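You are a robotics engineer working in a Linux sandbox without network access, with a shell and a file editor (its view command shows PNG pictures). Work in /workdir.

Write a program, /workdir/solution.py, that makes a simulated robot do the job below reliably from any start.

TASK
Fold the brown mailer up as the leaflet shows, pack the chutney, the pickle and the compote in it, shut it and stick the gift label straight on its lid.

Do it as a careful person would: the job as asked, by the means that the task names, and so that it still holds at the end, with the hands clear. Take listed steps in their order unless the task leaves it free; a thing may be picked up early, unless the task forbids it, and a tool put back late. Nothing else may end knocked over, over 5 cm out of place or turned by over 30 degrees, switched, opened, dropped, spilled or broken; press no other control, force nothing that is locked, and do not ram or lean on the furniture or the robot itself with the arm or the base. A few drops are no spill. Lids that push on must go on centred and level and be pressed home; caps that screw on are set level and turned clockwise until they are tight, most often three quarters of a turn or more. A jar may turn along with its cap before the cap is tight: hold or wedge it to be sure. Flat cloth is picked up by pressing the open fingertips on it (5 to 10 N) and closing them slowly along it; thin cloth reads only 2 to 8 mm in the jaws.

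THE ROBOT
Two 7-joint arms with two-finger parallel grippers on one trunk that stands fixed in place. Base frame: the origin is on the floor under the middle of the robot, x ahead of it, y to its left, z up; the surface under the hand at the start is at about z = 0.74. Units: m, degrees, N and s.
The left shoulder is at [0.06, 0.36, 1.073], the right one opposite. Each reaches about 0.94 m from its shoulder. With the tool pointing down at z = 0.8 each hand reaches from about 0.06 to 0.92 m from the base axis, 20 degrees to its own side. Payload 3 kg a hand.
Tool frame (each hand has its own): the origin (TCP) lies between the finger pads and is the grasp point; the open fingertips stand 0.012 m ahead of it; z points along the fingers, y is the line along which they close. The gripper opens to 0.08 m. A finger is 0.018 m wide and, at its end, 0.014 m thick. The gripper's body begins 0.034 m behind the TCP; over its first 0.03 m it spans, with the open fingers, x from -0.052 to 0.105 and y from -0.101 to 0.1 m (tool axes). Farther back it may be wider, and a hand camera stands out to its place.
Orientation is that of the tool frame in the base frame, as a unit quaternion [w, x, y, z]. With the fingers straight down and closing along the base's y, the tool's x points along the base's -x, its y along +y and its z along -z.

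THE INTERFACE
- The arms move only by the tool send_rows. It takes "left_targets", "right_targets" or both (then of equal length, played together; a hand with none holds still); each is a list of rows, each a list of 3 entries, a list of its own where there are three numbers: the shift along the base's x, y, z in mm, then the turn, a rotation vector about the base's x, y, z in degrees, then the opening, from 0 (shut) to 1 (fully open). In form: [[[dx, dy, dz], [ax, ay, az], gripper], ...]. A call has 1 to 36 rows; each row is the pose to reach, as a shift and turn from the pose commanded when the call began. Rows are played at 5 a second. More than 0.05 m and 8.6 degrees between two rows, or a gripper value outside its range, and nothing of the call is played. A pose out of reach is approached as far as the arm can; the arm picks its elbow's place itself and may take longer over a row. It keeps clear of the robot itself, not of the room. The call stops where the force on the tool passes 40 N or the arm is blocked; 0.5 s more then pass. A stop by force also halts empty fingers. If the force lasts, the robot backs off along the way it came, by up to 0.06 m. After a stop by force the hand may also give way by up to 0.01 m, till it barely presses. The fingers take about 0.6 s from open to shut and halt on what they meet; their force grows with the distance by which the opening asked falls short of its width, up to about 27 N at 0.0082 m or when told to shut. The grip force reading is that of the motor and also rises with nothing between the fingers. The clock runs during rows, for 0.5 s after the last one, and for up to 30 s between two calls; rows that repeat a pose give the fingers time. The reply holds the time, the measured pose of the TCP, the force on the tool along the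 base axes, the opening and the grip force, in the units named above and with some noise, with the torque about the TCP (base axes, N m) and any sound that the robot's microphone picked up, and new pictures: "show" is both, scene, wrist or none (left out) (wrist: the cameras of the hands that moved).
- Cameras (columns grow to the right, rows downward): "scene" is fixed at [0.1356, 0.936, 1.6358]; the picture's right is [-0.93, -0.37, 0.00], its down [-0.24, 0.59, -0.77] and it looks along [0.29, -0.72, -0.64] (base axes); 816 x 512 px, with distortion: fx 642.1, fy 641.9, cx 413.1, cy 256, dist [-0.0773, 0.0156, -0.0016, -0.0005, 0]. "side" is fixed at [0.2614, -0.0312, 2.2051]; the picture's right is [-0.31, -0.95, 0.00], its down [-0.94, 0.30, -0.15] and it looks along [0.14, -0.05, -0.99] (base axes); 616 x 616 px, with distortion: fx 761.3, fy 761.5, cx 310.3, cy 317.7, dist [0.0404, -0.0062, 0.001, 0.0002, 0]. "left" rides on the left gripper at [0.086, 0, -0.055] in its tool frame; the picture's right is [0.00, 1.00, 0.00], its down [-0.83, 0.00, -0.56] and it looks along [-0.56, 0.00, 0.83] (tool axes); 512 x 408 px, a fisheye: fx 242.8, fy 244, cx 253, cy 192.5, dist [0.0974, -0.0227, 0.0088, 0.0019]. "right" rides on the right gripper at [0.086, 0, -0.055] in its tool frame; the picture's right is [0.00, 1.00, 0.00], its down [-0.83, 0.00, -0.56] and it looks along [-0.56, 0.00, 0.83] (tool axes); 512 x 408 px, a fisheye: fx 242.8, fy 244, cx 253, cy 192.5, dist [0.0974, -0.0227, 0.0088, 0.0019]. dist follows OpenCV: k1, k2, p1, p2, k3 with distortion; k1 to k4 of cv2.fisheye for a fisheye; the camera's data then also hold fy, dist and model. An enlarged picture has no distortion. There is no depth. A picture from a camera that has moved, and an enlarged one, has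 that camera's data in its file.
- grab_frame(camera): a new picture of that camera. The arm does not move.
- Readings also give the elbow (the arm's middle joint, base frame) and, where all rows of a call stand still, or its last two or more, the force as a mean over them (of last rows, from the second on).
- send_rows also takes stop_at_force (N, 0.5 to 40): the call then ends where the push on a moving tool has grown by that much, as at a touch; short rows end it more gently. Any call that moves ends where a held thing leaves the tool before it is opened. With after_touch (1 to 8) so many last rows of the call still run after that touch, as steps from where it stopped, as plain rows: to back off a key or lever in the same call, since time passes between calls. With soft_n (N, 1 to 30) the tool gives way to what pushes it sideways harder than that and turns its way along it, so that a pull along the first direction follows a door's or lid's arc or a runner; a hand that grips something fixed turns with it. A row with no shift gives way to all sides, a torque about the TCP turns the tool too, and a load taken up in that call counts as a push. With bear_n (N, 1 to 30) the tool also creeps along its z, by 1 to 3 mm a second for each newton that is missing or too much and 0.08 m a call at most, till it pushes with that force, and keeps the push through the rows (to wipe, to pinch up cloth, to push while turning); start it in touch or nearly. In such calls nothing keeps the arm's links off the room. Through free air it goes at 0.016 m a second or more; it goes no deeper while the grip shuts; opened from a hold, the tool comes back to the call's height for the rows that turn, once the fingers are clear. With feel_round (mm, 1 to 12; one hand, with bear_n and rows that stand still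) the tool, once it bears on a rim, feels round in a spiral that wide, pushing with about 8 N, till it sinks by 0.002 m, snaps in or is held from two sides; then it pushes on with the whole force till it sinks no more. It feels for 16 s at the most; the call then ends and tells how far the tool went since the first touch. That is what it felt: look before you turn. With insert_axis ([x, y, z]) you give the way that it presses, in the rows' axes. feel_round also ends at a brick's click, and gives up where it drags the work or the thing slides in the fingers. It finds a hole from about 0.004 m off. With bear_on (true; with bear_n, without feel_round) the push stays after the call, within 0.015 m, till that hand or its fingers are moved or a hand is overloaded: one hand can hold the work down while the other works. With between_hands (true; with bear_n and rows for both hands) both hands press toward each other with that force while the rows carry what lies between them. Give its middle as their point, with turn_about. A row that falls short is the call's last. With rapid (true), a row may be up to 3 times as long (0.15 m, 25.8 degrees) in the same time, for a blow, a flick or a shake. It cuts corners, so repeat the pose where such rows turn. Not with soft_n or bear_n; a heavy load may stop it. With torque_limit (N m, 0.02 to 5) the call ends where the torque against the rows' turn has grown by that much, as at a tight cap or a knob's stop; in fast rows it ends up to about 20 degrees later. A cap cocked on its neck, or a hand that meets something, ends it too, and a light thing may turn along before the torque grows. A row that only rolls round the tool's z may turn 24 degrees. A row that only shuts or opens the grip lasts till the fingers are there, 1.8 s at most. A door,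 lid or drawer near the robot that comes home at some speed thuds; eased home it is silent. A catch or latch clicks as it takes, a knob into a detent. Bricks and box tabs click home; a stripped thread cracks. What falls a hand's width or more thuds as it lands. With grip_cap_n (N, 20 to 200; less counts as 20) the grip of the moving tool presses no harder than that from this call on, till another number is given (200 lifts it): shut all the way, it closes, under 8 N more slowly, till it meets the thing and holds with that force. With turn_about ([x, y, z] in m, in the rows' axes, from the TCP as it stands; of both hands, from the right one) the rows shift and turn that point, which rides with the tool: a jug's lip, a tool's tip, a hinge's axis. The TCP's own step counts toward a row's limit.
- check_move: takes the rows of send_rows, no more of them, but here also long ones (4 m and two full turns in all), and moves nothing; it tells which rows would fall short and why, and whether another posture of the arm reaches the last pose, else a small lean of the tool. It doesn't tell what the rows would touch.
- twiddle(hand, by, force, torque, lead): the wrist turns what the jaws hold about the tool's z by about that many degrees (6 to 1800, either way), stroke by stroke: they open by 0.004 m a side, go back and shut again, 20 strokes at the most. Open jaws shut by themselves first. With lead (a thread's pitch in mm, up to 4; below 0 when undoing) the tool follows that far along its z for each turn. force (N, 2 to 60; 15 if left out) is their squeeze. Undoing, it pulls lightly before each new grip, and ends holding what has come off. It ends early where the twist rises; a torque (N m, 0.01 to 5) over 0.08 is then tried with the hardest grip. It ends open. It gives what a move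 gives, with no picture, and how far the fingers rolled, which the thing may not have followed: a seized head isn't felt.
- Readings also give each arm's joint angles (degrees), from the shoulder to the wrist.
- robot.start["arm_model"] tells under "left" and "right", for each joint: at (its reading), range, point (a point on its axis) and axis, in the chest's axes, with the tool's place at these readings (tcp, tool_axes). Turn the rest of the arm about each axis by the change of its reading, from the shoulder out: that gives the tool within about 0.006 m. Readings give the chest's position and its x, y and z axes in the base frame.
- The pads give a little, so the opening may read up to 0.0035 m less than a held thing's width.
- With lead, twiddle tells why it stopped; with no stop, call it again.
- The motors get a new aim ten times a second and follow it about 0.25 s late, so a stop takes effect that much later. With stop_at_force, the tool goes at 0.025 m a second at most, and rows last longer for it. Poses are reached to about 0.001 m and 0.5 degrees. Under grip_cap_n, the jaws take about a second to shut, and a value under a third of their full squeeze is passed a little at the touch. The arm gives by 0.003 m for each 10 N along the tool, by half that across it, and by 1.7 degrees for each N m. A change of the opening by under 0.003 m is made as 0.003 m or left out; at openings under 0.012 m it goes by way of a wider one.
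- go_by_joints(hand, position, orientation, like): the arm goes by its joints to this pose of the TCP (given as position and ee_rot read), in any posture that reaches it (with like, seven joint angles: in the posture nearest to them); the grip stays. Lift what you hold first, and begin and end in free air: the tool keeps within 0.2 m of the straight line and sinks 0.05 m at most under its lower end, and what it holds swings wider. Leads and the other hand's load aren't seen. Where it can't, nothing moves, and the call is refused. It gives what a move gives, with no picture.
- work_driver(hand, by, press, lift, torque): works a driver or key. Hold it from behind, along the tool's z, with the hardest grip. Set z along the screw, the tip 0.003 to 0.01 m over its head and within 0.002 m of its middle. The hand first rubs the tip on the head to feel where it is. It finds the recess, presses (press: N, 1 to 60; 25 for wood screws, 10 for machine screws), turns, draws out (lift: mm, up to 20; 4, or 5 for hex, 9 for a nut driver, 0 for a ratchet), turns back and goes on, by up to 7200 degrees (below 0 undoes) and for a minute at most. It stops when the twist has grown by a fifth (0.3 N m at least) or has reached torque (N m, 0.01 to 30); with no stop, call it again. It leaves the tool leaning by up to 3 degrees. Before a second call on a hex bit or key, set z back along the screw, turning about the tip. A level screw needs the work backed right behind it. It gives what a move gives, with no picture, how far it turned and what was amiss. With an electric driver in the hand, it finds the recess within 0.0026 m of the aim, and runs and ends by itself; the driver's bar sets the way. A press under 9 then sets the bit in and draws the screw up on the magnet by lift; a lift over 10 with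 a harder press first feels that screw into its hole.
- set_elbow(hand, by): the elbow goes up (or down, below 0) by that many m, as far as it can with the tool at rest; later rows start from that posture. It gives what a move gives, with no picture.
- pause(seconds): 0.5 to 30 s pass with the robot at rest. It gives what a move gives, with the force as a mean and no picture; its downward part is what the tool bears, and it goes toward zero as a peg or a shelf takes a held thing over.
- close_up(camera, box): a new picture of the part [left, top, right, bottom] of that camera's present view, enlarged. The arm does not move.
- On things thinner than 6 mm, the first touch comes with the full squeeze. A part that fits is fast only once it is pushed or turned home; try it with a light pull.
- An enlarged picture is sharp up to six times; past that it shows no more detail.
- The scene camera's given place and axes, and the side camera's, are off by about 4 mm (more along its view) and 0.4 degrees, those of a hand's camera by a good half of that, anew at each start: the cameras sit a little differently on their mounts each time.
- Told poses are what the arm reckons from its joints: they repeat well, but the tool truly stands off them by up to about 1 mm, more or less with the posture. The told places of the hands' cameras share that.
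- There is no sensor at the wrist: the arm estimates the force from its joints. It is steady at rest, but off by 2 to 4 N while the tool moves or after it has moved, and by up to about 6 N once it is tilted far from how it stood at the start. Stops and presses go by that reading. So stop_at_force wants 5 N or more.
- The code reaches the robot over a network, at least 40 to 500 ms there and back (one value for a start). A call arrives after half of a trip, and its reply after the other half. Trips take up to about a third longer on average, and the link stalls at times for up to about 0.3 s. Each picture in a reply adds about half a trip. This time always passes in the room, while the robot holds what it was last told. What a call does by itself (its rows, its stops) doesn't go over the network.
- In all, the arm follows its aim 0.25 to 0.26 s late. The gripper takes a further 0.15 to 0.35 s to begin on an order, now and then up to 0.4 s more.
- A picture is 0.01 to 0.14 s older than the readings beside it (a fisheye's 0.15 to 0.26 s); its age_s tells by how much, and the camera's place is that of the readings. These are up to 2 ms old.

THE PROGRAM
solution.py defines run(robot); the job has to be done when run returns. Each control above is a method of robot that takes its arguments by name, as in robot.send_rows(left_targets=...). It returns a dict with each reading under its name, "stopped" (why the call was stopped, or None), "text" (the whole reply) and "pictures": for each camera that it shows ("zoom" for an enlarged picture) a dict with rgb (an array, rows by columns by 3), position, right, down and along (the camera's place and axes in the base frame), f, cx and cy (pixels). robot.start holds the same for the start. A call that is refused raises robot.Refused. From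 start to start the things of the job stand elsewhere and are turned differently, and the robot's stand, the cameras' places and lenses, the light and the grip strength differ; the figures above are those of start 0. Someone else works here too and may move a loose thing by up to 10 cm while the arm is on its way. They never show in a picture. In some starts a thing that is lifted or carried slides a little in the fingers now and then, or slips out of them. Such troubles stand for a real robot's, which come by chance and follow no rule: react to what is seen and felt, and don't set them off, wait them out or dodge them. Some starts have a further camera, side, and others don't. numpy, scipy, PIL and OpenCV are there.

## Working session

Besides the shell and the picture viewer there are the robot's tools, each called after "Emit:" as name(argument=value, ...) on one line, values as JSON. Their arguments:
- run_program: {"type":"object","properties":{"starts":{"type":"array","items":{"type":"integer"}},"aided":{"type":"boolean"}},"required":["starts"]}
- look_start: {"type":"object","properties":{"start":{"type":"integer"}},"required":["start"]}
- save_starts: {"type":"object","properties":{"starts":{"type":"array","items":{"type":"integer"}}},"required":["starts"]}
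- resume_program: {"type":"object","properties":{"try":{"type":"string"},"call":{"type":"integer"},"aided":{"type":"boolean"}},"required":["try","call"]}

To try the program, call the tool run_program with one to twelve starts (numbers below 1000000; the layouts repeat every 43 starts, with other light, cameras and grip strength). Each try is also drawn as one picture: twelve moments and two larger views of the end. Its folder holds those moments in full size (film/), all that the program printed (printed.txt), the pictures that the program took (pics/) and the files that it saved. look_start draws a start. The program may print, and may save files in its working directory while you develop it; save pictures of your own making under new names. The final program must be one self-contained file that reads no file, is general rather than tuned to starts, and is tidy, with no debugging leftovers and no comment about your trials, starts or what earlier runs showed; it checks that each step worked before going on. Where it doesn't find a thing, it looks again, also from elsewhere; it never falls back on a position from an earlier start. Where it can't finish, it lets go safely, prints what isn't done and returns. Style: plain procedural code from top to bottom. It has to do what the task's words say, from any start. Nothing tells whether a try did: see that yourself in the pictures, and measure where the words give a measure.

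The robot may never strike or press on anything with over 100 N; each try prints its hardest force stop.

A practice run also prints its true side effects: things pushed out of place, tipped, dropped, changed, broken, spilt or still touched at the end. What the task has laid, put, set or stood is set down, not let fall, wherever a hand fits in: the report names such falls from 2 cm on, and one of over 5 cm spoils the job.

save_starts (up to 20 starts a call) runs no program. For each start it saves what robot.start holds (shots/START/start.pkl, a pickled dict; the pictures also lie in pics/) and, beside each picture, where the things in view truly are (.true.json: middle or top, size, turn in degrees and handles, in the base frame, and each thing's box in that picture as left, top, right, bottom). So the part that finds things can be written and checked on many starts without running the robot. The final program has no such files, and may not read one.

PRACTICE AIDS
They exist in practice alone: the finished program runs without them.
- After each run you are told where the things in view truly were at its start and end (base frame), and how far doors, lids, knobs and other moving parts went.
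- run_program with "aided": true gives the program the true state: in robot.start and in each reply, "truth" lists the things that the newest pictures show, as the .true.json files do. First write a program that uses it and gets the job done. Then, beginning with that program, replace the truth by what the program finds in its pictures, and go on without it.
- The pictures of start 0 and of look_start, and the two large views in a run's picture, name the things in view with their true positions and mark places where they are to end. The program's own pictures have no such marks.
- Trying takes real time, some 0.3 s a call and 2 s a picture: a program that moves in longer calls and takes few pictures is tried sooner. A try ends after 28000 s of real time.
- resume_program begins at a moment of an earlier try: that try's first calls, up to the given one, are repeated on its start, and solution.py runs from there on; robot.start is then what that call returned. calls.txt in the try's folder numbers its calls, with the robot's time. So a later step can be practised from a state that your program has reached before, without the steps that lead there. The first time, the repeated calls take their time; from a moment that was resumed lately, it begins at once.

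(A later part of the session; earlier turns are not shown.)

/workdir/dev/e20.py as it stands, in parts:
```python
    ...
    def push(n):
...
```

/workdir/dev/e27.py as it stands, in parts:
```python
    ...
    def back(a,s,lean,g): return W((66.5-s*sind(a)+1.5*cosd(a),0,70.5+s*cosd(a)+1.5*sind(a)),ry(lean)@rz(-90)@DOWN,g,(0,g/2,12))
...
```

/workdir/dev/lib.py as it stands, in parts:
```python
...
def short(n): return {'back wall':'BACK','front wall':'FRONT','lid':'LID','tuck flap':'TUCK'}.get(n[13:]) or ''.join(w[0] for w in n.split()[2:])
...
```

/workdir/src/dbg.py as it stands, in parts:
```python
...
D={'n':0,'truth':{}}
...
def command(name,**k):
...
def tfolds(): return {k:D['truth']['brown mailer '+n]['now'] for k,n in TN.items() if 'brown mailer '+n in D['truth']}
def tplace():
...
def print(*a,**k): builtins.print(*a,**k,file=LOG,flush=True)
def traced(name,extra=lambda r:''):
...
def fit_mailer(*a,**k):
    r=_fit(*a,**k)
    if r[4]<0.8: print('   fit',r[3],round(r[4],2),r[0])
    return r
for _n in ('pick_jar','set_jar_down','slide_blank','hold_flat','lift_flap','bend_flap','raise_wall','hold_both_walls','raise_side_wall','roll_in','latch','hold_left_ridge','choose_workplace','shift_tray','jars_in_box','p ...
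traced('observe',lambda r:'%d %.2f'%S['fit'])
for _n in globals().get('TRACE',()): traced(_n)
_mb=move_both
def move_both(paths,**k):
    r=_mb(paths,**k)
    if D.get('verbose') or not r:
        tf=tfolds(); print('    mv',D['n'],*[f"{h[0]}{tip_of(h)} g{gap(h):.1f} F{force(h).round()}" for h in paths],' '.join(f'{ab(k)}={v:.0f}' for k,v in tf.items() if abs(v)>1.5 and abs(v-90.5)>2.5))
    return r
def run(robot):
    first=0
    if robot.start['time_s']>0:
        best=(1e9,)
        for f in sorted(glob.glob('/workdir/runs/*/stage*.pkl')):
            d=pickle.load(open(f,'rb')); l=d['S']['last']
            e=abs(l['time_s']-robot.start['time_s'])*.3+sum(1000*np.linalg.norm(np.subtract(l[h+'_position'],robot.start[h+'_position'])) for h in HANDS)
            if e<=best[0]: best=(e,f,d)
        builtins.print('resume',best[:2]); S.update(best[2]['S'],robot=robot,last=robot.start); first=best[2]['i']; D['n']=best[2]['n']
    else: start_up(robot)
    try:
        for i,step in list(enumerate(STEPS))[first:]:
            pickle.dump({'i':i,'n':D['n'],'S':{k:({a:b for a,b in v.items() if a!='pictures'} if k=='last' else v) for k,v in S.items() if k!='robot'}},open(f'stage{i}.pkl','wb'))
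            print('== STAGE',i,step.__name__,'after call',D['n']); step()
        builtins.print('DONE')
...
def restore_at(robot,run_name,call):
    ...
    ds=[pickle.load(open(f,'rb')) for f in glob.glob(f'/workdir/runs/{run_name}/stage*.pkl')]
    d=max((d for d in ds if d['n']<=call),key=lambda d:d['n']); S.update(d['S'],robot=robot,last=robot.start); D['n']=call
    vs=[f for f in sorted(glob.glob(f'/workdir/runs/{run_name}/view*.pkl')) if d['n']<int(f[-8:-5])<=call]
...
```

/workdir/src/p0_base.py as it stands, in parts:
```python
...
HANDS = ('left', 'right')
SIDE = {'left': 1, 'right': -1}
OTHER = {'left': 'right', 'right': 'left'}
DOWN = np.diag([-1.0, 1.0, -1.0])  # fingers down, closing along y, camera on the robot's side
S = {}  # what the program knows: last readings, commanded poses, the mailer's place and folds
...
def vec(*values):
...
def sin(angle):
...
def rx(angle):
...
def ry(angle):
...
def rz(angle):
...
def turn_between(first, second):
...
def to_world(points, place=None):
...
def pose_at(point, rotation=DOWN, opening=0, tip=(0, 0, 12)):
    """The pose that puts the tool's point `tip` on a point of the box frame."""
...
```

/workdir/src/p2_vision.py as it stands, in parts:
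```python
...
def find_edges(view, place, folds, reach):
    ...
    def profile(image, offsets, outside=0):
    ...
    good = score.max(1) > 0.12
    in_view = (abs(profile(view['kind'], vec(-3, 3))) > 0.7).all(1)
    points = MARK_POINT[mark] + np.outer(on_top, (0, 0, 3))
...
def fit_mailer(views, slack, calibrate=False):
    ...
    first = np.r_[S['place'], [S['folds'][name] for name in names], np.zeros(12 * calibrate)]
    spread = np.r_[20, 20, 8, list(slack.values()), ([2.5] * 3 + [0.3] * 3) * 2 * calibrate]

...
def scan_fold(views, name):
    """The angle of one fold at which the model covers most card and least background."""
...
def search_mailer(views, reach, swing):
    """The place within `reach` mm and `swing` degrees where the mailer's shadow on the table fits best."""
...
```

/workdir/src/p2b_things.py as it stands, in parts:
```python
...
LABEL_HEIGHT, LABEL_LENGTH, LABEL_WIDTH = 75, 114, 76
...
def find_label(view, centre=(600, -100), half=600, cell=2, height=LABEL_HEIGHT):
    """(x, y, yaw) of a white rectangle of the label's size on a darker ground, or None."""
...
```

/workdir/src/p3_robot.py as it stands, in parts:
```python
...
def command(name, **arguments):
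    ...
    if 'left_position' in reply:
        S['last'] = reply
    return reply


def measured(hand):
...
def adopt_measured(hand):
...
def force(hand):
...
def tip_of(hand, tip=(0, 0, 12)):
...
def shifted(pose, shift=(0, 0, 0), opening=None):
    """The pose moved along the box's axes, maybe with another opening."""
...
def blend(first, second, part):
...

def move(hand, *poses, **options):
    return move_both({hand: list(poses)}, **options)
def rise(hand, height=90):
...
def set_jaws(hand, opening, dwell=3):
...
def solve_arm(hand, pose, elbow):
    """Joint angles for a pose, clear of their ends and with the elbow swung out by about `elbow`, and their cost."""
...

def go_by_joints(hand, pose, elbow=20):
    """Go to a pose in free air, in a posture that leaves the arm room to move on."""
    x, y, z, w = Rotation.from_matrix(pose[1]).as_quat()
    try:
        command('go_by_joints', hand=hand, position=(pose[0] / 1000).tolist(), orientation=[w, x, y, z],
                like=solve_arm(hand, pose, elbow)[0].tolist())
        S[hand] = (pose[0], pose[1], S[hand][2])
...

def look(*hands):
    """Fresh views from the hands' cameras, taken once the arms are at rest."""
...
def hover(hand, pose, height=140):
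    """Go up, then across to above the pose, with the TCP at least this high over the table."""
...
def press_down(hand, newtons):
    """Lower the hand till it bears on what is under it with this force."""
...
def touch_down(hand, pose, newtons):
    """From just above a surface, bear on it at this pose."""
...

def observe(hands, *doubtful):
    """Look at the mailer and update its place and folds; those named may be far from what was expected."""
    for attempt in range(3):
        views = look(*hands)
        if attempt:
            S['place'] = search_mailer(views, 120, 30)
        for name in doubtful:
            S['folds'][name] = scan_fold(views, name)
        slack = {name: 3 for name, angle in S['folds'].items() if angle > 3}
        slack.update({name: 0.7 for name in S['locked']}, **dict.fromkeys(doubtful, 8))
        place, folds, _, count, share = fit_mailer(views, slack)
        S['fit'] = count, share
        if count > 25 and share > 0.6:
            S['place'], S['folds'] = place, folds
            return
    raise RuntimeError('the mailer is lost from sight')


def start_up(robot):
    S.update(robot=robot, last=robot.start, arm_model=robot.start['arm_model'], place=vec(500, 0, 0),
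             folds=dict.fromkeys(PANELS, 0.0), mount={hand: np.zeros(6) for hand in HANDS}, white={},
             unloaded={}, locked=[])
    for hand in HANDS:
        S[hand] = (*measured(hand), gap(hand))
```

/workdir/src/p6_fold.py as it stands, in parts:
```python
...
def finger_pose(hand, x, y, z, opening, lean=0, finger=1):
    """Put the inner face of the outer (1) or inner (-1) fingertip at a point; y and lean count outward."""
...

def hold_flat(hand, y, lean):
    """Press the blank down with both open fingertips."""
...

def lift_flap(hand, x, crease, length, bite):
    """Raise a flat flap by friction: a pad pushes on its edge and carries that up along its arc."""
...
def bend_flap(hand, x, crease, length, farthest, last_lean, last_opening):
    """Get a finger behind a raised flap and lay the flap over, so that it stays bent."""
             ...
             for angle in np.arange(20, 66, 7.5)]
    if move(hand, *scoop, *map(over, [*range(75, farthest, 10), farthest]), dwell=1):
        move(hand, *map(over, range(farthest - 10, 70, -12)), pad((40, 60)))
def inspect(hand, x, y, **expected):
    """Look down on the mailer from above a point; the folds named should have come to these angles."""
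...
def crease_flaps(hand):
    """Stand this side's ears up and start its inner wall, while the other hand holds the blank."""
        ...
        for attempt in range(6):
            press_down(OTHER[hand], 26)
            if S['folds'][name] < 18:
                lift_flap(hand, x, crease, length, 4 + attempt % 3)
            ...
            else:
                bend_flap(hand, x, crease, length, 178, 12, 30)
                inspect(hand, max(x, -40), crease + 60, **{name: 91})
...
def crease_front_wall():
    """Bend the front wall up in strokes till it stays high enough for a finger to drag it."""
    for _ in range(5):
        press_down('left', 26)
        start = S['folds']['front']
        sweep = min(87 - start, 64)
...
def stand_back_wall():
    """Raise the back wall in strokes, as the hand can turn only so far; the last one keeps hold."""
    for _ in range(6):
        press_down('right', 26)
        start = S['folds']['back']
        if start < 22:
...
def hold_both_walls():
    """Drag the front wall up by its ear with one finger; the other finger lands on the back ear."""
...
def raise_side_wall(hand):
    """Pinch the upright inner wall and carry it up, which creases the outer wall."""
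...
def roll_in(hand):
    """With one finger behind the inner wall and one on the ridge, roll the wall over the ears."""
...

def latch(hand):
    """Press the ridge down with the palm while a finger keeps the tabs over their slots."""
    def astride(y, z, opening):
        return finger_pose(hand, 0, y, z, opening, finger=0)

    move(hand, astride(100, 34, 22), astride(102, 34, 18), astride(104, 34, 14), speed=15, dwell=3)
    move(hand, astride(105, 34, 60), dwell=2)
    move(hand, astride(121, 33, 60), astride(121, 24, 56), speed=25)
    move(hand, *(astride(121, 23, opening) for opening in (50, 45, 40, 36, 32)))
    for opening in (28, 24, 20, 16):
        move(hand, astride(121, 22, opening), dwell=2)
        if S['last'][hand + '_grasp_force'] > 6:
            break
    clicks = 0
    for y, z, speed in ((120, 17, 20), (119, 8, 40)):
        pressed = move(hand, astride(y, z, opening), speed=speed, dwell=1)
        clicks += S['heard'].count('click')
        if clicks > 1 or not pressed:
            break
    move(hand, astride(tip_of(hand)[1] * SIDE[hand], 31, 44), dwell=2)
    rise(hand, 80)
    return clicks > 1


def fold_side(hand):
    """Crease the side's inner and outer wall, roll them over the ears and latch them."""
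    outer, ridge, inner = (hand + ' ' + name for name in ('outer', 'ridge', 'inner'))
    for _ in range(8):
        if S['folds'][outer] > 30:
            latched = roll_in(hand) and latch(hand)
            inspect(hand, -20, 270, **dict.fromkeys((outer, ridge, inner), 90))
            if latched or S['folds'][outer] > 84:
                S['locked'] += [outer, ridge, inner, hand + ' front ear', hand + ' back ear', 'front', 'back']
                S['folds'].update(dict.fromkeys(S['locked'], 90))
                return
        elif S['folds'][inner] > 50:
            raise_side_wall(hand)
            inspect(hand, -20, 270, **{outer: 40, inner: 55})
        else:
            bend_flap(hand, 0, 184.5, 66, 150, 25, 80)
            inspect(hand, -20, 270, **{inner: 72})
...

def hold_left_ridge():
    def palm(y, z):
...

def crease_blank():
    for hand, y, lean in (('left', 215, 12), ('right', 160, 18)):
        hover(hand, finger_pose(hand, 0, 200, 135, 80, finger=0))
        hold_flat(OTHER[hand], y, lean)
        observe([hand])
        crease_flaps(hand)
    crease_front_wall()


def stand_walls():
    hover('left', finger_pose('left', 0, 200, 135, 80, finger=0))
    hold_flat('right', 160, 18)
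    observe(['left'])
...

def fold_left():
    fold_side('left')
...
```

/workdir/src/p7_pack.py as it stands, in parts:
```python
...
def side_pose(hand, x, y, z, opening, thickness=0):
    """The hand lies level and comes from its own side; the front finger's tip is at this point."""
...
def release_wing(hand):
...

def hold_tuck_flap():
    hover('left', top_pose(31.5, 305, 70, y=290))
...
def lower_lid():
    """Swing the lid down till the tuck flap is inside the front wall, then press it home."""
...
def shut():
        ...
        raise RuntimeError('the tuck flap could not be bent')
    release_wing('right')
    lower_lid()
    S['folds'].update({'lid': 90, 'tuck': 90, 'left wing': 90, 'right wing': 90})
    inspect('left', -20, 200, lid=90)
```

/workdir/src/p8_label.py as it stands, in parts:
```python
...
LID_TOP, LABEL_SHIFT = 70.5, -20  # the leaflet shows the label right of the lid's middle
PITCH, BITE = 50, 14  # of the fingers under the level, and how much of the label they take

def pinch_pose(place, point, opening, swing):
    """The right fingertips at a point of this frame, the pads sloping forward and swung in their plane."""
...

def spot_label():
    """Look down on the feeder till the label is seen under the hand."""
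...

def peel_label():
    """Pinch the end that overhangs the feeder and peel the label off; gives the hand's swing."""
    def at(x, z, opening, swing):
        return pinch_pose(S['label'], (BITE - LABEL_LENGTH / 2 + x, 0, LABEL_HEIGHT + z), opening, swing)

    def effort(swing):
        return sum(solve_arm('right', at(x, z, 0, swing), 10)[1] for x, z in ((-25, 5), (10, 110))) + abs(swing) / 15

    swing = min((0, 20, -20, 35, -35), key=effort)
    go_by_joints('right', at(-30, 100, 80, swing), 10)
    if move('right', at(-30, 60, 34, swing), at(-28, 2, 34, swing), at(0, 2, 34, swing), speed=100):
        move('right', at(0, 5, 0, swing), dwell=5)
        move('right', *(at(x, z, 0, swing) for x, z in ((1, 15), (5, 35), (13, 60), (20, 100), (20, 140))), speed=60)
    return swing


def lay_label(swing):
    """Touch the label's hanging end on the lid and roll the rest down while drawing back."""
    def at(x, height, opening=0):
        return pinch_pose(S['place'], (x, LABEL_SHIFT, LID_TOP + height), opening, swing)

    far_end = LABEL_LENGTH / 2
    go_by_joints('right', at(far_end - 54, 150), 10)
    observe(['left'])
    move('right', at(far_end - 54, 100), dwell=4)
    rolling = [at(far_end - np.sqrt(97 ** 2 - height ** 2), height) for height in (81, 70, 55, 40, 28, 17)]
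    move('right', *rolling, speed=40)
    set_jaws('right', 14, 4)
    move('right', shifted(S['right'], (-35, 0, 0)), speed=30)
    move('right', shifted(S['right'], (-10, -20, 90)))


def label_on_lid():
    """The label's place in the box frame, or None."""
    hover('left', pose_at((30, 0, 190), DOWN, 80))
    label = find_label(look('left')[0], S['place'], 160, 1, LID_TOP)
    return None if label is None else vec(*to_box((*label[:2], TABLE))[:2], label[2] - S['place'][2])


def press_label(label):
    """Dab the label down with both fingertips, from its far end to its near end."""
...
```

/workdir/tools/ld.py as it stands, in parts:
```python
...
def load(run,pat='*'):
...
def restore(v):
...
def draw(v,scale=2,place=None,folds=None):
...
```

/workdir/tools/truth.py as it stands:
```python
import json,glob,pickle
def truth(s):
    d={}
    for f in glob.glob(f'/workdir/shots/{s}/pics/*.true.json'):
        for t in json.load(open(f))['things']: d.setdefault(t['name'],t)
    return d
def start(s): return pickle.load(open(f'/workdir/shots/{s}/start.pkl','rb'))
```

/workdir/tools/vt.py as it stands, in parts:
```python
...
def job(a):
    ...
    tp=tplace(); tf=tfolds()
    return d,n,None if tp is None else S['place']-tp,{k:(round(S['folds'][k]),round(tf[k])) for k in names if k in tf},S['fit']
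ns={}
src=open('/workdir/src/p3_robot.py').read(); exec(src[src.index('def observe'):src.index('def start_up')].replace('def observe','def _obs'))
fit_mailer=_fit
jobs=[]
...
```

```bash
cd /workdir; python3 - <<'E'
def sub(p,*pairs):
    s=open(p).read()
    for a,b in pairs:
        assert s.count(a)==1,(p,a,s.count(a)); s=s.replace(a,b)
    open(p,'w').write(s)
def between(p,a,b,new):
    s=open(p).read(); i=s.index(a); j=s.index(b,i+1) if b else len(s); open(p,'w').write(s[:i]+new+s[j:])
open('tools/ed.py','w').write('''def sub(p,*pairs):
    p='/workdir/src/'+p; s=open(p).read()
    for a,b in pairs:
        assert s.count(a)==1,(p,a,s.count(a)); s=s.replace(a,b)
    open(p,'w').write(s)
def between(p,a,b,new):
    p='/workdir/src/'+p; s=open(p).read(); i=s.index(a); j=s.index(b,i+1) if b else len(s); open(p,'w').write(s[:i]+new+s[j:])
''')
exec(open('tools/ed.py').read())
sub('p3_robot.py',("""        S['last'] = reply
    return reply""","""        S['last'] = reply
    S['clicks'] += sum(line.count('click') for line in reply['text'].split('\\n') if line.startswith('heard'))
    return reply"""))
between('p3_robot.py','def move_both','def move(hand','''def as_rows(hand, poses):
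    return [[(position - S[hand][0]).tolist(), turn_between(S[hand][1], rotation).tolist(),
             float(np.clip(opening / 80, 0, 1))] for position, rotation, opening in poses]


def play(paths, speed, dwell):
    rows = {hand: [] for hand in paths}
    for legs in zip(*(zip([S[hand]] + path, path) for hand, path in paths.items())):
        seconds = max(max(np.linalg.norm(b[0] - a[0]) / speed, np.linalg.norm(turn_between(a[1], b[1])) / 40)
                      for a, b in legs)
        count = max(int(np.ceil(seconds * 5)), 1)
        for hand, (a, b) in zip(paths, legs):
            rows[hand] += [blend(a, b, (i + 1) / count) for i in range(count)]
    rows = {hand: poses + poses[-1:] * dwell for hand, poses in rows.items()}
    for first in range(0, max(map(len, rows.values())), 36):
        chunk = {hand: poses[first:first + 36] for hand, poses in rows.items()}
        reply = command('send_rows', **{hand + '_targets': as_rows(hand, poses) for hand, poses in chunk.items()})
        S.update({hand: poses[-1] for hand, poses in chunk.items()})
        # A stop takes the measured pose as the commanded one for both hands, a shortfall for that hand.
        halted = [hand for hand in HANDS if reply['stopped']
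                  or any(line.startswith(hand) and 'out of reach' in line for line in reply['text'].split('\\n'))]
        for hand in halted:
            adopt_measured(hand)
        if halted:
            return False
    return True


def move_both(paths, speed=150, dwell=0):
    """Play equally long lists of poses, one list a hand. True unless the robot stopped or fell short."""
    resting = {hand: S[hand] for hand in HANDS if hand not in paths}
    finished = play(paths, speed, dwell)
    for hand, pose in resting.items():
        if np.linalg.norm(S[hand][0] - pose[0]) > 1.5:  # a stop has slackened this hand's hold
            play({hand: [pose]}, 15, 0)
    return finished


''')
between('p3_robot.py','def observe','def start_up','''def observe(hands, *doubtful):
    """Look at the mailer and update its place and folds; those named may be far from what was expected.

    If the model fits badly, the mailer is searched for, and the first hand looks again from higher up.
    """
    slack = {name: 3 for name, angle in S['folds'].items() if angle > 3}
    slack.update({name: 0.7 for name in S['locked']}, **dict.fromkeys(doubtful, 8))
    expected, fits = (S['place'], S['folds']), []
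    for attempt in range(4):
        if attempt > 1:
            rise(hands[0], 40)
        views = look(*hands)
        S['place'], S['folds'] = expected[0], dict(expected[1])
        if attempt % 2:
            S['place'] = search_mailer(views, 120, 30)
        if doubtful:
            S['place'] = fit_mailer(views, slack)[0]
        for name in doubtful:
            S['folds'][name] = scan_fold(views, name)
        place, folds, _, count, share = fit_mailer(views, slack)
        fits.append((share * (count > 25), place, folds))
        if fits[-1][0] > 0.8:
            break
    share, S['place'], S['folds'] = max(fits, key=lambda fit: fit[0])
    if share < 0.6:
        raise RuntimeError('the mailer is lost from sight')


''')
sub('p3_robot.py',("unloaded={}, locked=[])","unloaded={}, locked=[], clicks=0, carried=None)"))
between('p6_fold.py','def hold_flat','def lift_flap','''def hold_flat(hand):
    """Keep the blank pressed down with both open fingertips; they are set anew if it has moved."""
    side = SIDE[hand]
    y, lean = (160, 18) if S['folds'][hand + ' inner'] > 10 else (215, 12)
    for _ in range(4):
        pose = pose_at((0, side * y, 3), rx(-side * lean) @ rz(-90 * side) @ DOWN, 80)
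        if np.linalg.norm(S[hand][0] - pose[0]) < 13:
            press_down(hand, 26)
            return
        hover(OTHER[hand], finger_pose(OTHER[hand], 0, 200, 135, 80, finger=0))
        hover(hand, pose)
        move(hand, shifted(pose, (0, 0, 7)))
        touch_down(hand, pose, 26)
        observe([OTHER[hand]])
    raise RuntimeError('the blank could not be held down')


''')
sub('p6_fold.py',
("[*range(75, farthest, 10), farthest]), dwell=1)","[*range(75, farthest - 8, 10), farthest - 6, farthest - 3, farthest]), dwell=1)"),
("            press_down(OTHER[hand], 26)\n","            hold_flat(OTHER[hand])\n"),
("178, 12, 30","176, 12, 30"),
("        press_down('left', 26)\n","        hold_flat('left')\n"),
("        press_down('right', 26)\n","        hold_flat('right')\n"))
between('p6_fold.py','def latch','def hold_left_ridge','''def latch(hand):
    """Press the ridge down with the palm while a finger draws the tabs over their slots."""
    def astride(y, z, opening=28):
        return finger_pose(hand, 0, y, z, opening, finger=0)

    S['clicks'] = 0
    move(hand, astride(100, 34, 22), astride(102, 34, 18), astride(104, 34, 14), speed=15, dwell=3)
    move(hand, astride(105, 34, 60), dwell=2)
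    S['unloaded'][hand] = force(hand)[2]
    move(hand, astride(121, 33, 60), astride(121, 24, 56), speed=25)
    move(hand, *(astride(121, 23, opening) for opening in (50, 45, 40, 36, 32)), astride(121, 22), dwell=2)
    # The wall jams while the finger pulls hard on it, so the finger eases off under the palm's push.
    for newtons in (30, 36):
        press_down(hand, newtons)
        for _ in range(9):
            if S['clicks'] < 2:
                move(hand, shifted(S[hand], (0, -SIDE[hand], 0)), dwell=1)
        if S['clicks'] < 2:
            move(hand, astride(tip_of(hand)[1] * SIDE[hand], 23), astride(121, 22), speed=15, dwell=1)
    press_down(hand, 32)
    move(hand, astride(tip_of(hand)[1] * SIDE[hand], 31, 44), dwell=2)
    rise(hand, 80)
    return S['clicks'] > 1


def fold_side(hand):
    """Crease the side's inner and outer wall, roll them over the ears and latch them."""
    outer, ridge, inner = (hand + ' ' + name for name in ('outer', 'ridge', 'inner'))
    for _ in range(8):
        if S['folds'][outer] > 30:
            latched = roll_in(hand) and latch(hand)
            S['folds'].update({ridge: 90, inner: 90} if latched else {ridge: 34, inner: 76})
            inspect(hand, -20, 270, **{outer: 90 if latched else 51})
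            if S['folds'][outer] > 84:
                S['locked'] += [outer, ridge, inner, hand + ' front ear', hand + ' back ear', 'front', 'back']
                S['folds'].update(dict.fromkeys(S['locked'], 90))
                return
        elif S['folds'][inner] > 50:
            raise_side_wall(hand)
            inspect(hand, -20, 270, **{outer: 37, inner: 55})
        else:
            bend_flap(hand, 0, 184.5, 66, 150, 25, 80)
            inspect(hand, -20, 270, **{inner: 72})
    raise RuntimeError(f'the {hand} wall did not latch')


''')
between('p6_fold.py','def crease_blank','def fold_left','''def crease_blank():
    for hand in HANDS:
        crease_flaps(hand)
    crease_front_wall()


def stand_walls():
    stand_back_wall()
    hold_both_walls()


''')
sub('dbg.py',("traced('observe',lambda r:'%d %.2f'%S['fit'])","traced('observe',lambda r:'%d %.2f'%D['fit'])"),
("    if r[4]<0.8: print","    D['fit']=r[3],r[4]\n    if r[4]<0.8: print"),
("'slide_blank','hold_flat',","'slide_blank',"),
("S.update(best[2]['S'],robot=robot,last=robot.start);","S.update({'clicks':0,'carried':None,**best[2]['S']},robot=robot,last=robot.start);"),
("S.update(d['S'],robot=robot,last=robot.start)","S.update({'clicks':0,'carried':None,**d['S']},robot=robot,last=robot.start)"))
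E
sed -i "s/,S\['fit'\]/,D['fit']/; s/^fit_mailer=_fit/print=builtins.print; rise=lambda *a:0/" tools/vt.py; python3 tools/vt.py 072 2>&1 | sed 's/np\.[a-z0-9]*//g' | grep -v '^   fit' | cut -c1-200 | tail -30; sed -n '/STAGE 1/,/STAGE 2/p' runs/072_start16/log.txt | cut -c1-200
```

```text
176 rms [3.12, 1.21, 0.3] max [40.1  7.3  1.5]
072_start12 260 [-0.8  5.3 -0.1] {'left ridge': (90, 34)} ((149), (0.7967914438502673))
072_start12 318 [-0.   2.   0.1] {'right ridge': (90, 82)} ((147), (1.0068493150684932))
072_start20 267 [-0.5  4.8 -0.2] {'left ridge': (90, 34)} ((149), (0.7883597883597884))
072_start20 284 [-2.6 -7.3 -1.5] {'left ridge': (12, 37)} ((174), (0.9560439560439561))
072_start20 291 None None ['left outer', 'left ridge']
072_start20 300 None None ['left outer', 'left ridge']
072_start20 307 None None ['left outer', 'left ridge']
072_start20 319 [-40.1  -0.2  -0.1] {'left ridge': (-2, 24)} ((184), (0.6789667896678967))
072_start31 288 [ 1.4 -4.6 -0.1] {'right inner': (55, 56)} ((90), (0.9278350515463918))
072_start31 306 [ 1.4  1.  -0.2] {'right ridge': (90, 81)} ((154), (1.013157894736842))
072_start41 185 [ 0.2  0.5 -0.4] {'left inner': (23, 9)} ((343), (0.985632183908046))
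072_start41 222 [-0.2 -2.8 -0.3] {'right front ear': (91, 92)} ((364), (0.9528795811518325))
072_start41 229 [ 0.  -2.5 -0.2] {'right front ear': (91, 96)} ((370), (1.0))
072_start41 239 [-0.2 -3.  -0.1] {'right front ear': (91, 99)} ((361), (0.9704301075268817))
072_start41 249 [-0.2 -2.7 -0.2] {'right front ear': (91, 101)} ((359), (0.9917127071823204))
072_start41 258 [-0.3 -2.6 -0.1] {'right front ear': (91, 102)} ((359), (0.9755434782608695))
== STAGE 1 make_room after call 28
[28 26s] choose_workplace [390. -50.   0.] | [ 0.5 -0.6  0.3]  | F [-1. -0.  2.] [-0.  0.  2.] sw [1, 1]
[35 39s] pick_jar compote 0 | [ 0.4 -0.5  0.3]  | F [-0.  1.  0.] [ 1. -1.  3.] sw [-2, 4] chut[-105.  297.   22.] pick[111. 207.  22.] comp[181. 367.  37.]
[39 45s] set_jar_down True | [ 0.4 -0.5  0.3]  | F [-1.  2.  2.] [-1. -0.  1.] sw [-2, 4] chut[-105.  297.   22.] pick[111. 207.  22.] comp[ 96. 398.  22.]
[45 55s] pick_jar chutney 0 | [ 0.5 -0.6  0.3]  | F [ 1.  1. -0.] [-0. -0.  3.] sw [0, 4] chut[-106.  297.   37.] pick[111. 207.  22.] comp[ 96. 398.  22.]
[49 61s] set_jar_down True | [ 0.5 -0.6  0.3]  | F [-1.  2.  2.] [-2.  1.  2.] sw [-1, 4] chut[ 12. 443.  22.] pick[112. 207.  22.] comp[ 96. 398.  22.]
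[55 70s] pick_jar pickle 0 | [ 0.4 -0.6  0.3]  | F [-1.  1. -2.] [-1.  1.  2.] sw [1, 4] chut[ 12. 443.  22.] pick[111. 207.  38.] comp[ 96. 398.  22.]
[59 78s] set_jar_down True | [ 0.4 -0.6  0.3]  | F [-0. -1.  2.] [-0. -0.  2.] sw [-2, 4] chut[ 12. 443.  22.] pick[ 94. 488.  22.] comp[ 96. 398.  22.]
[64 84s] observe ('left', 'right') 541 1.01 | [ 0.3 -0.   0.3]  | F [-1.  0.  2.] [-1. -1.  1.] sw [1, 1]
  STOP 68 stopped in row 3 (right hand): the force on the tool passed its limit at 40 N (the readings are from
    mv 68 l[  0.5 149.9   3.9] g0.0 F[-2.  0.  1.] r[   2.1 -149.1    3.5] g0.0 F[1. 0. 3.] 
[68 90s] slide_blank  | [ 1.2 -2.7 10. ]  | F [-2.  1.  1.] [ 1. -0.  3.] sw [3, 0]
   fit 100 0.2 [380.7 -93.1  -3.4]
[76 94s] observe ('left', 'right') 560 1.02 | [ 0.5 -0.3  0.4]  | F [0. 3. 2.] [-1.  1.  1.] sw [0, 2]
[81 98s] observe ('left', 'right') 540 1.01 | [ 0.5 -0.3  0.4]  | F [-1.  1.  2.] [1. 1. 4.] sw [0, 1]
  STOP 86 stopped in row 10 (right hand): the force on the tool passed its limit at 40 N (the readings are fro
    mv 86 l[-12.2 174.5   3.8] g0.0 F[-0.  1.  3.] r[  18.1 -122.4    3.4] g0.0 F[-1.  1.  0.] 
[86 105s] slide_blank  | [0.7 0.8 4.3]  | F [-0.  1.  3.] [-1.  1.  0.] sw [2, 0]
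[91 108s] observe ('left', 'right') 541 1.02 | [ 0.5 -0.1  0.3]  | F [-1.  3.  2.] [-1.  1.  2.] sw [-1, 1]
[96 111s] observe ('left', 'right') 538 1.01 | [ 0.5 -0.1  0.3]  | F [-1.  3.  1.] [2. 1. 0.] sw [0, 1]
[101 118s] slide_blank  | [0.3 0.2 0.8]  | F [ 3. -2. 12.] [-5. -7. 18.] sw [2, 0]
[106 122s] observe ('left', 'right') 548 1.01 | [ 0.4 -0.1  0.3]  | F [-0. -1.  0.] [-1. -0.  2.] sw [-1, 0]
[111 125s] observe ('left', 'right') 547 1.02 | [0.5 0.  0.3]  | F [-1.  0.  0.] [-1. -1.  1.] sw [-1, 0]
== STAGE 2 crease_blank after call 111
```

```bash
cd /workdir; sed -i 's/spread = np.r_\[20, 20, 8, /spread = np.r_[3, 3, 1.5, /' src/p2_vision.py; python3 tools/vt.py 072 2>&1 | sed 's/np\.[a-z0-9]*//g' | grep -v '^   fit\|start41\|start20' | cut -c1-200 | tail -30; cat > /tmp/a.py <<'E'
exec(open('/workdir/tools/ld.py').read())
ims=[]
for r,n in (('072_start31','288r'),('072_start16','064r'),('072_start16','081r'),('072_start16','096r')):
    v=load(r,n)[0]; restore(v); f=dict(S['folds']); f.update(tfolds()); ims.append(draw(v,2,tplace(),f)[:640]); print(tplace())
cv2.imwrite('view/a.png',np.vstack([np.hstack(ims[:2]),np.hstack(ims[2:])]))
E
python3 /tmp/a.py; sed -n 66,70p runs/072_start16/calls.txt | cut -c1-300
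```

```text
176 rms [2.57, 1.43, 0.29] max [32.7 13.4  1.3]
072_start12 260 [-1.   5.3 -0.3] {'left ridge': (90, 34)} ((139), (0.776536312849162))
072_start12 302 [-0.7  0.4  0.3] {'right inner': (63, 55)} ((91), (0.9578947368421052))
072_start12 318 [-0.   2.   0.1] {'right ridge': (90, 82)} ((147), (1.0068493150684932))
072_start31 306 [ 1.4  1.  -0.2] {'right ridge': (90, 81)} ((154), (1.013157894736842))
[457.3  61.4   2.2]
[377.6 -93.2 -10.5]
[378.3 -90.  -10.1]
[385.3 -65.9  -4.2]
66 87.8 s send_rows
67 88.5 s send_rows
68 89.5 s send_rows
69 90.9 s send_rows
70 91.9 s send_rows
```

View /workdir/view/a.png

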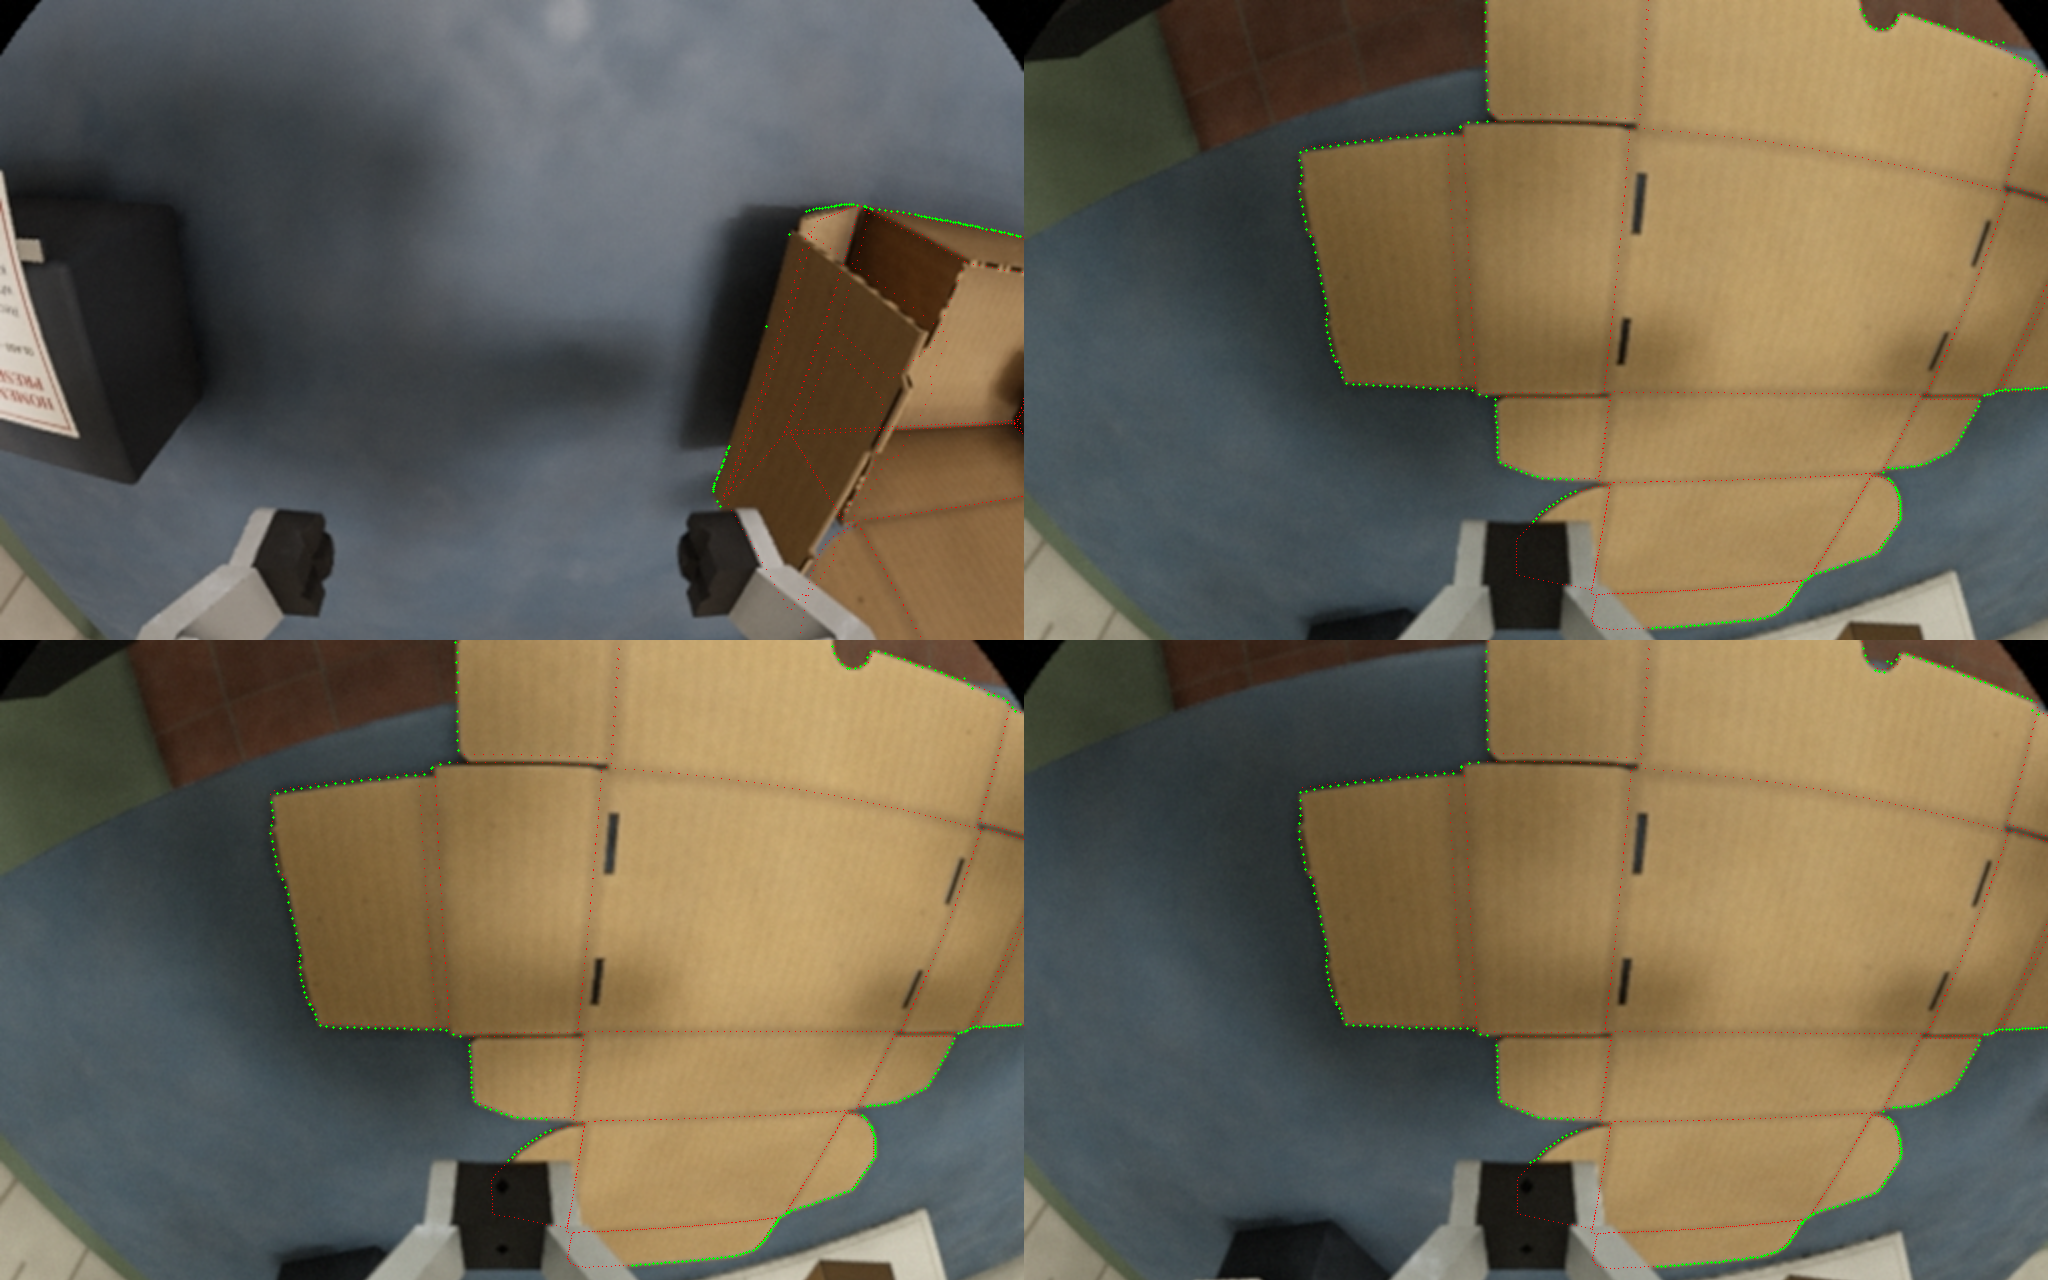

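```bash
cd /workdir; sed -i 's/(inside > 0.7) \& (outside < -0.7)/(inside > 0.7) \& (outside < 0.1)/' src/p2_vision.py; cat >> tools/vt.py <<'E'
E=np.array([o[2] for o in out if o[2] is not None and abs(o[2]).max()<4]); print(len(E),'rms',np.sqrt((E**2).mean(0)).round(3).tolist())
E
python3 tools/vt.py 072 2>&1 | sed 's/np\.[a-z0-9]*//g' | grep -v '^   fit\|start41\|start20' | cut -c1-200 | tail -30; sed -i 's/(inside > 0.7) \& (outside < 0.1)/(inside > 0.7) \& (outside < -0.7)/' src/p2_vision.py; python3 tools/vt.py 072 2>&1 | tail -1;  sed -i 's/(inside > 0.7) \& (outside < -0.7)/(inside > 0.7) \& (outside < 0.1)/' src/p2_vision.py; ls runs/072_start16; grep -n "row 3 (right" -r runs/072_start16/*.txt | cut -c1-400
```

```text
176 rms [1.01, 1.45, 0.3] max [10.2 13.7  1.4]
072_start12 260 [-0.7  5.6 -0. ] {'left ridge': (90, 34)} ((135), (0.9))
072_start12 302 [-0.4 -1.   0.3] {'right inner': (73, 55)} ((136), (1.3203883495145632))
072_start12 318 [0.  2.1 0.1] {'right ridge': (90, 82)} ((148), (1.0277777777777777))
072_start31 288 [ 1.6 -0.1 -0.5] {'right inner': (64, 56)} ((122), (1.22))
072_start31 306 [ 1.4  1.  -0.2] {'right ridge': (90, 81)} ((155), (1.0264900662251655))
169 rms [0.622, 0.841, 0.283]
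169 rms [0.617, 0.858, 0.279]
calls.txt
end_scene.png
end_side.png
film
film.png
log.txt
pics
printed.txt
solution.py
stage0.pkl
stage1.pkl
stage2.pkl
stage3.pkl
stage4.pkl
stage5.pkl
stage6.pkl
stage7.pkl
stage8.pkl
view000l.pkl
view000r.pkl
view003l.pkl
view004r.pkl
view007l.pkl
view008r.pkl
view011l.pkl
view012r.pkl
view015l.pkl
view016r.pkl
view019l.pkl
view020r.pkl
view023l.pkl
view024r.pkl
view027l.pkl
view028r.pkl
view032l.pkl
view042l.pkl
view052l.pkl
view063l.pkl
view064r.pkl
view072l.pkl
view073r.pkl
view075l.pkl
view076r.pkl
view080l.pkl
view081r.pkl
view090l.pkl
view091r.pkl
view095l.pkl
view096r.pkl
view105l.pkl
view106r.pkl
view110l.pkl
view111r.pkl
view118l.pkl
view125l.pkl
view132l.pkl
view139l.pkl
view146l.pkl
view155l.pkl
view161r.pkl
view168r.pkl
view175r.pkl
view184r.pkl
view193r.pkl
view200r.pkl
view212r.pkl
view223r.pkl
view229l.pkl
view239l.pkl
view240r.pkl
view251l.pkl
view252r.pkl
view259r.pkl
view269l.pkl
view276l.pkl
view284l.pkl
view300l.pkl
view304r.pkl
view311r.pkl
view318r.pkl
view326r.pkl
view343r.pkl
view347l.pkl
view356r.pkl
view360l.pkl
view364l.pkl
view371r.pkl
view378l.pkl
view384l.pkl
view388l.pkl
view395r.pkl
view402l.pkl
view409l.pkl
view413l.pkl
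view420r.pkl
view428l.pkl
view431l.pkl
view432r.pkl
view460l.pkl
view464r.pkl
view472l.pkl
view481l.pkl
runs/072_start16/log.txt:11:  STOP 68 stopped in row 3 (right hand): the force on the tool passed its limit at 40 N (the readings are from
```

```bash
cd /workdir; python3 - <<'E'
exec(open('tools/ed.py').read())
sub('p2_vision.py',("in_view = (abs(profile(view['kind'], vec(-3, 3))) > 0.7).all(1)","in_view = good | (abs(profile(view['kind'], vec(-3, 3))) > 0.7).all(1)"))
sub('p6_fold.py',("            inspect(hand, -20, 270, **{outer: 37, inner: 55})\n","            S['folds'][inner] = 55\n            inspect(hand, -20, 270, **{outer: 37})\n"))
sub('p3_robot.py',('''def go_by_joints(hand, pose, elbow=20):
    """Go to a pose in free air, in a posture that leaves the arm room to move on."""
''','''def go_by_joints(hand, pose, elbow=20, later=None):
    """Go to a pose in free air, in a posture that leaves the arm room to move on, maybe to a later pose."""
'''),("like=solve_arm(hand, pose, elbow)[0]","like=solve_arm(hand, later or pose, elbow)[0]"),
('''def look(*hands):''','''def in_reach(hand, poses):
    return 'every row is in reach' in command('check_move', **{hand + '_targets': as_rows(hand, poses)})['text']


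def look(*hands):'''))
sub('p7_pack.py',('''def hold_tuck_flap():''','''def straighten_wing():
    """The long squeeze leaves the right wing bent too far in; a finger round its edge pushes it back."""
    def hook(x, y, z=150, yaw=50):
        return pose_at((x, -y, z), rz(-yaw) @ rx(80) @ rz(-90) @ DOWN, 0, (0, 14, 12))

    if move('right', hook(-25, 130, 170, 35), hook(-25, 62), hook(20, 62)):
        move('right', hook(20, 100), speed=50, dwell=1)
        move('right', hook(20, 70), hook(-25, 70))
    move('right', hook(-25, 130, 170, 35), side_pose('right', 36.5, 280, 230, 0))


def hold_tuck_flap():'''),
("""    release_wing('right')
    lower_lid()
    S['folds'].update({'lid': 90, 'tuck': 90, 'left wing': 90, 'right wing': 90})
    inspect('left', -20, 200, lid=90)
""","""    release_wing('right')
    straighten_wing()
    lower_lid()
    closing = ('lid', 'tuck', 'left wing', 'right wing')
    inspect('left', -20, 200, **dict.fromkeys(closing, 90))
    if min(S['folds'][name] for name in closing) < 78:
        raise RuntimeError('the lid is not shut')
    S['locked'] += closing
    S['folds'].update(dict.fromkeys(closing, 90))
"""))
between('p8_label.py','def pinch_pose','def spot_label','''def pinch_pose(place, point, opening, swing, steeper=0):
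    """The right fingertips at a point of this frame, the pads sloping forward and swung in their plane."""
    rotation = rz(place[2]) @ ry(PITCH + steeper - 90) @ rz(-90) @ DOWN @ ry(swing)
    return to_world(point, place) - rotation @ vec(0, 0, 12), rotation, opening


''')
between('p8_label.py','def peel_label','def label_on_lid','''def peel_label():
    """Pinch the end that overhangs the feeder and peel the label off; gives the hand's swing."""
    def path(swing):
        return [pinch_pose(S['label'], (BITE - LABEL_LENGTH / 2 + x, 0, LABEL_HEIGHT + z), opening, swing, steeper)
                for x, z, opening, steeper in ((-15, 90, 34, 15), (-28, 2, 34, 0), (0, 2, 34, 0), (0, 5, 0, 0),
                                               (1, 15, 0, 0), (5, 35, 0, 0), (13, 60, 0, 0), (30, 100, 0, 8),
                                               (50, 140, 0, 8))]

    def effort(swing):
        return solve_arm('right', path(swing)[1], 10)[1] + abs(swing) / 15

    for swing in sorted((0, 20, -20, 35), key=effort):
        above, before, under, shut_on, *peeling = path(swing)
        go_by_joints('right', above, 10, before)
        if in_reach('right', path(swing)):
            break
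    if move('right', above, before, under, speed=100):
        move('right', shut_on, dwell=5)
        move('right', *peeling, speed=60)
    else:
        move('right', above)
    return swing


def lay_label(swing):
    """Touch the label's hanging end on the lid and roll the rest down while drawing back."""
    def at(x, height, opening=0):
        return pinch_pose(S['place'], (x, LABEL_SHIFT, LID_TOP + height), opening, swing)

    far_end, lowest = LABEL_LENGTH / 2, 17 + 9 * abs(sin(swing)) * sin(PITCH)
    go_by_joints('right', at(far_end - 54, 150), 10)
    observe(['left'])
    move('right', at(far_end - 54, 100), dwell=4)
    rolling = [at(far_end - np.sqrt(97 ** 2 - height ** 2), height) for height in (81, 70, 55, 40, 28, lowest)]
    move('right', *rolling, speed=40)
    set_jaws('right', 14, 4)
    move('right', shifted(S['right'], (-35, 0, 0)), speed=30)
    move('right', shifted(S['right'], (-10, -20, 90)))


''')
sub('p8_label.py',("""    hover('left', pose_at((30, 0, 190), DOWN, 80))
    label = find_label(look""","""    hover('left', pose_at((30, 0, 190), DOWN, 80))
    observe(['left'])
    label = find_label(look"""))
sub('dbg.py',("'release_wing',","'release_wing','straighten_wing',"))
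E
./mk.sh; grep STAGE runs/072_start31/log.txt
```

```text
1535 ../solution.py
== STAGE 0 survey after call 0
== STAGE 1 make_room after call 32
== STAGE 2 crease_blank after call 83
== STAGE 3 stand_walls after call 186
== STAGE 4 fold_left after call 231
== STAGE 5 fold_right after call 266
== STAGE 6 pack after call 310
== STAGE 7 shut after call 389
== STAGE 8 stick_label after call 420
    print('== STAGE',i,step.__name__,'after call',D['n']); step()
```

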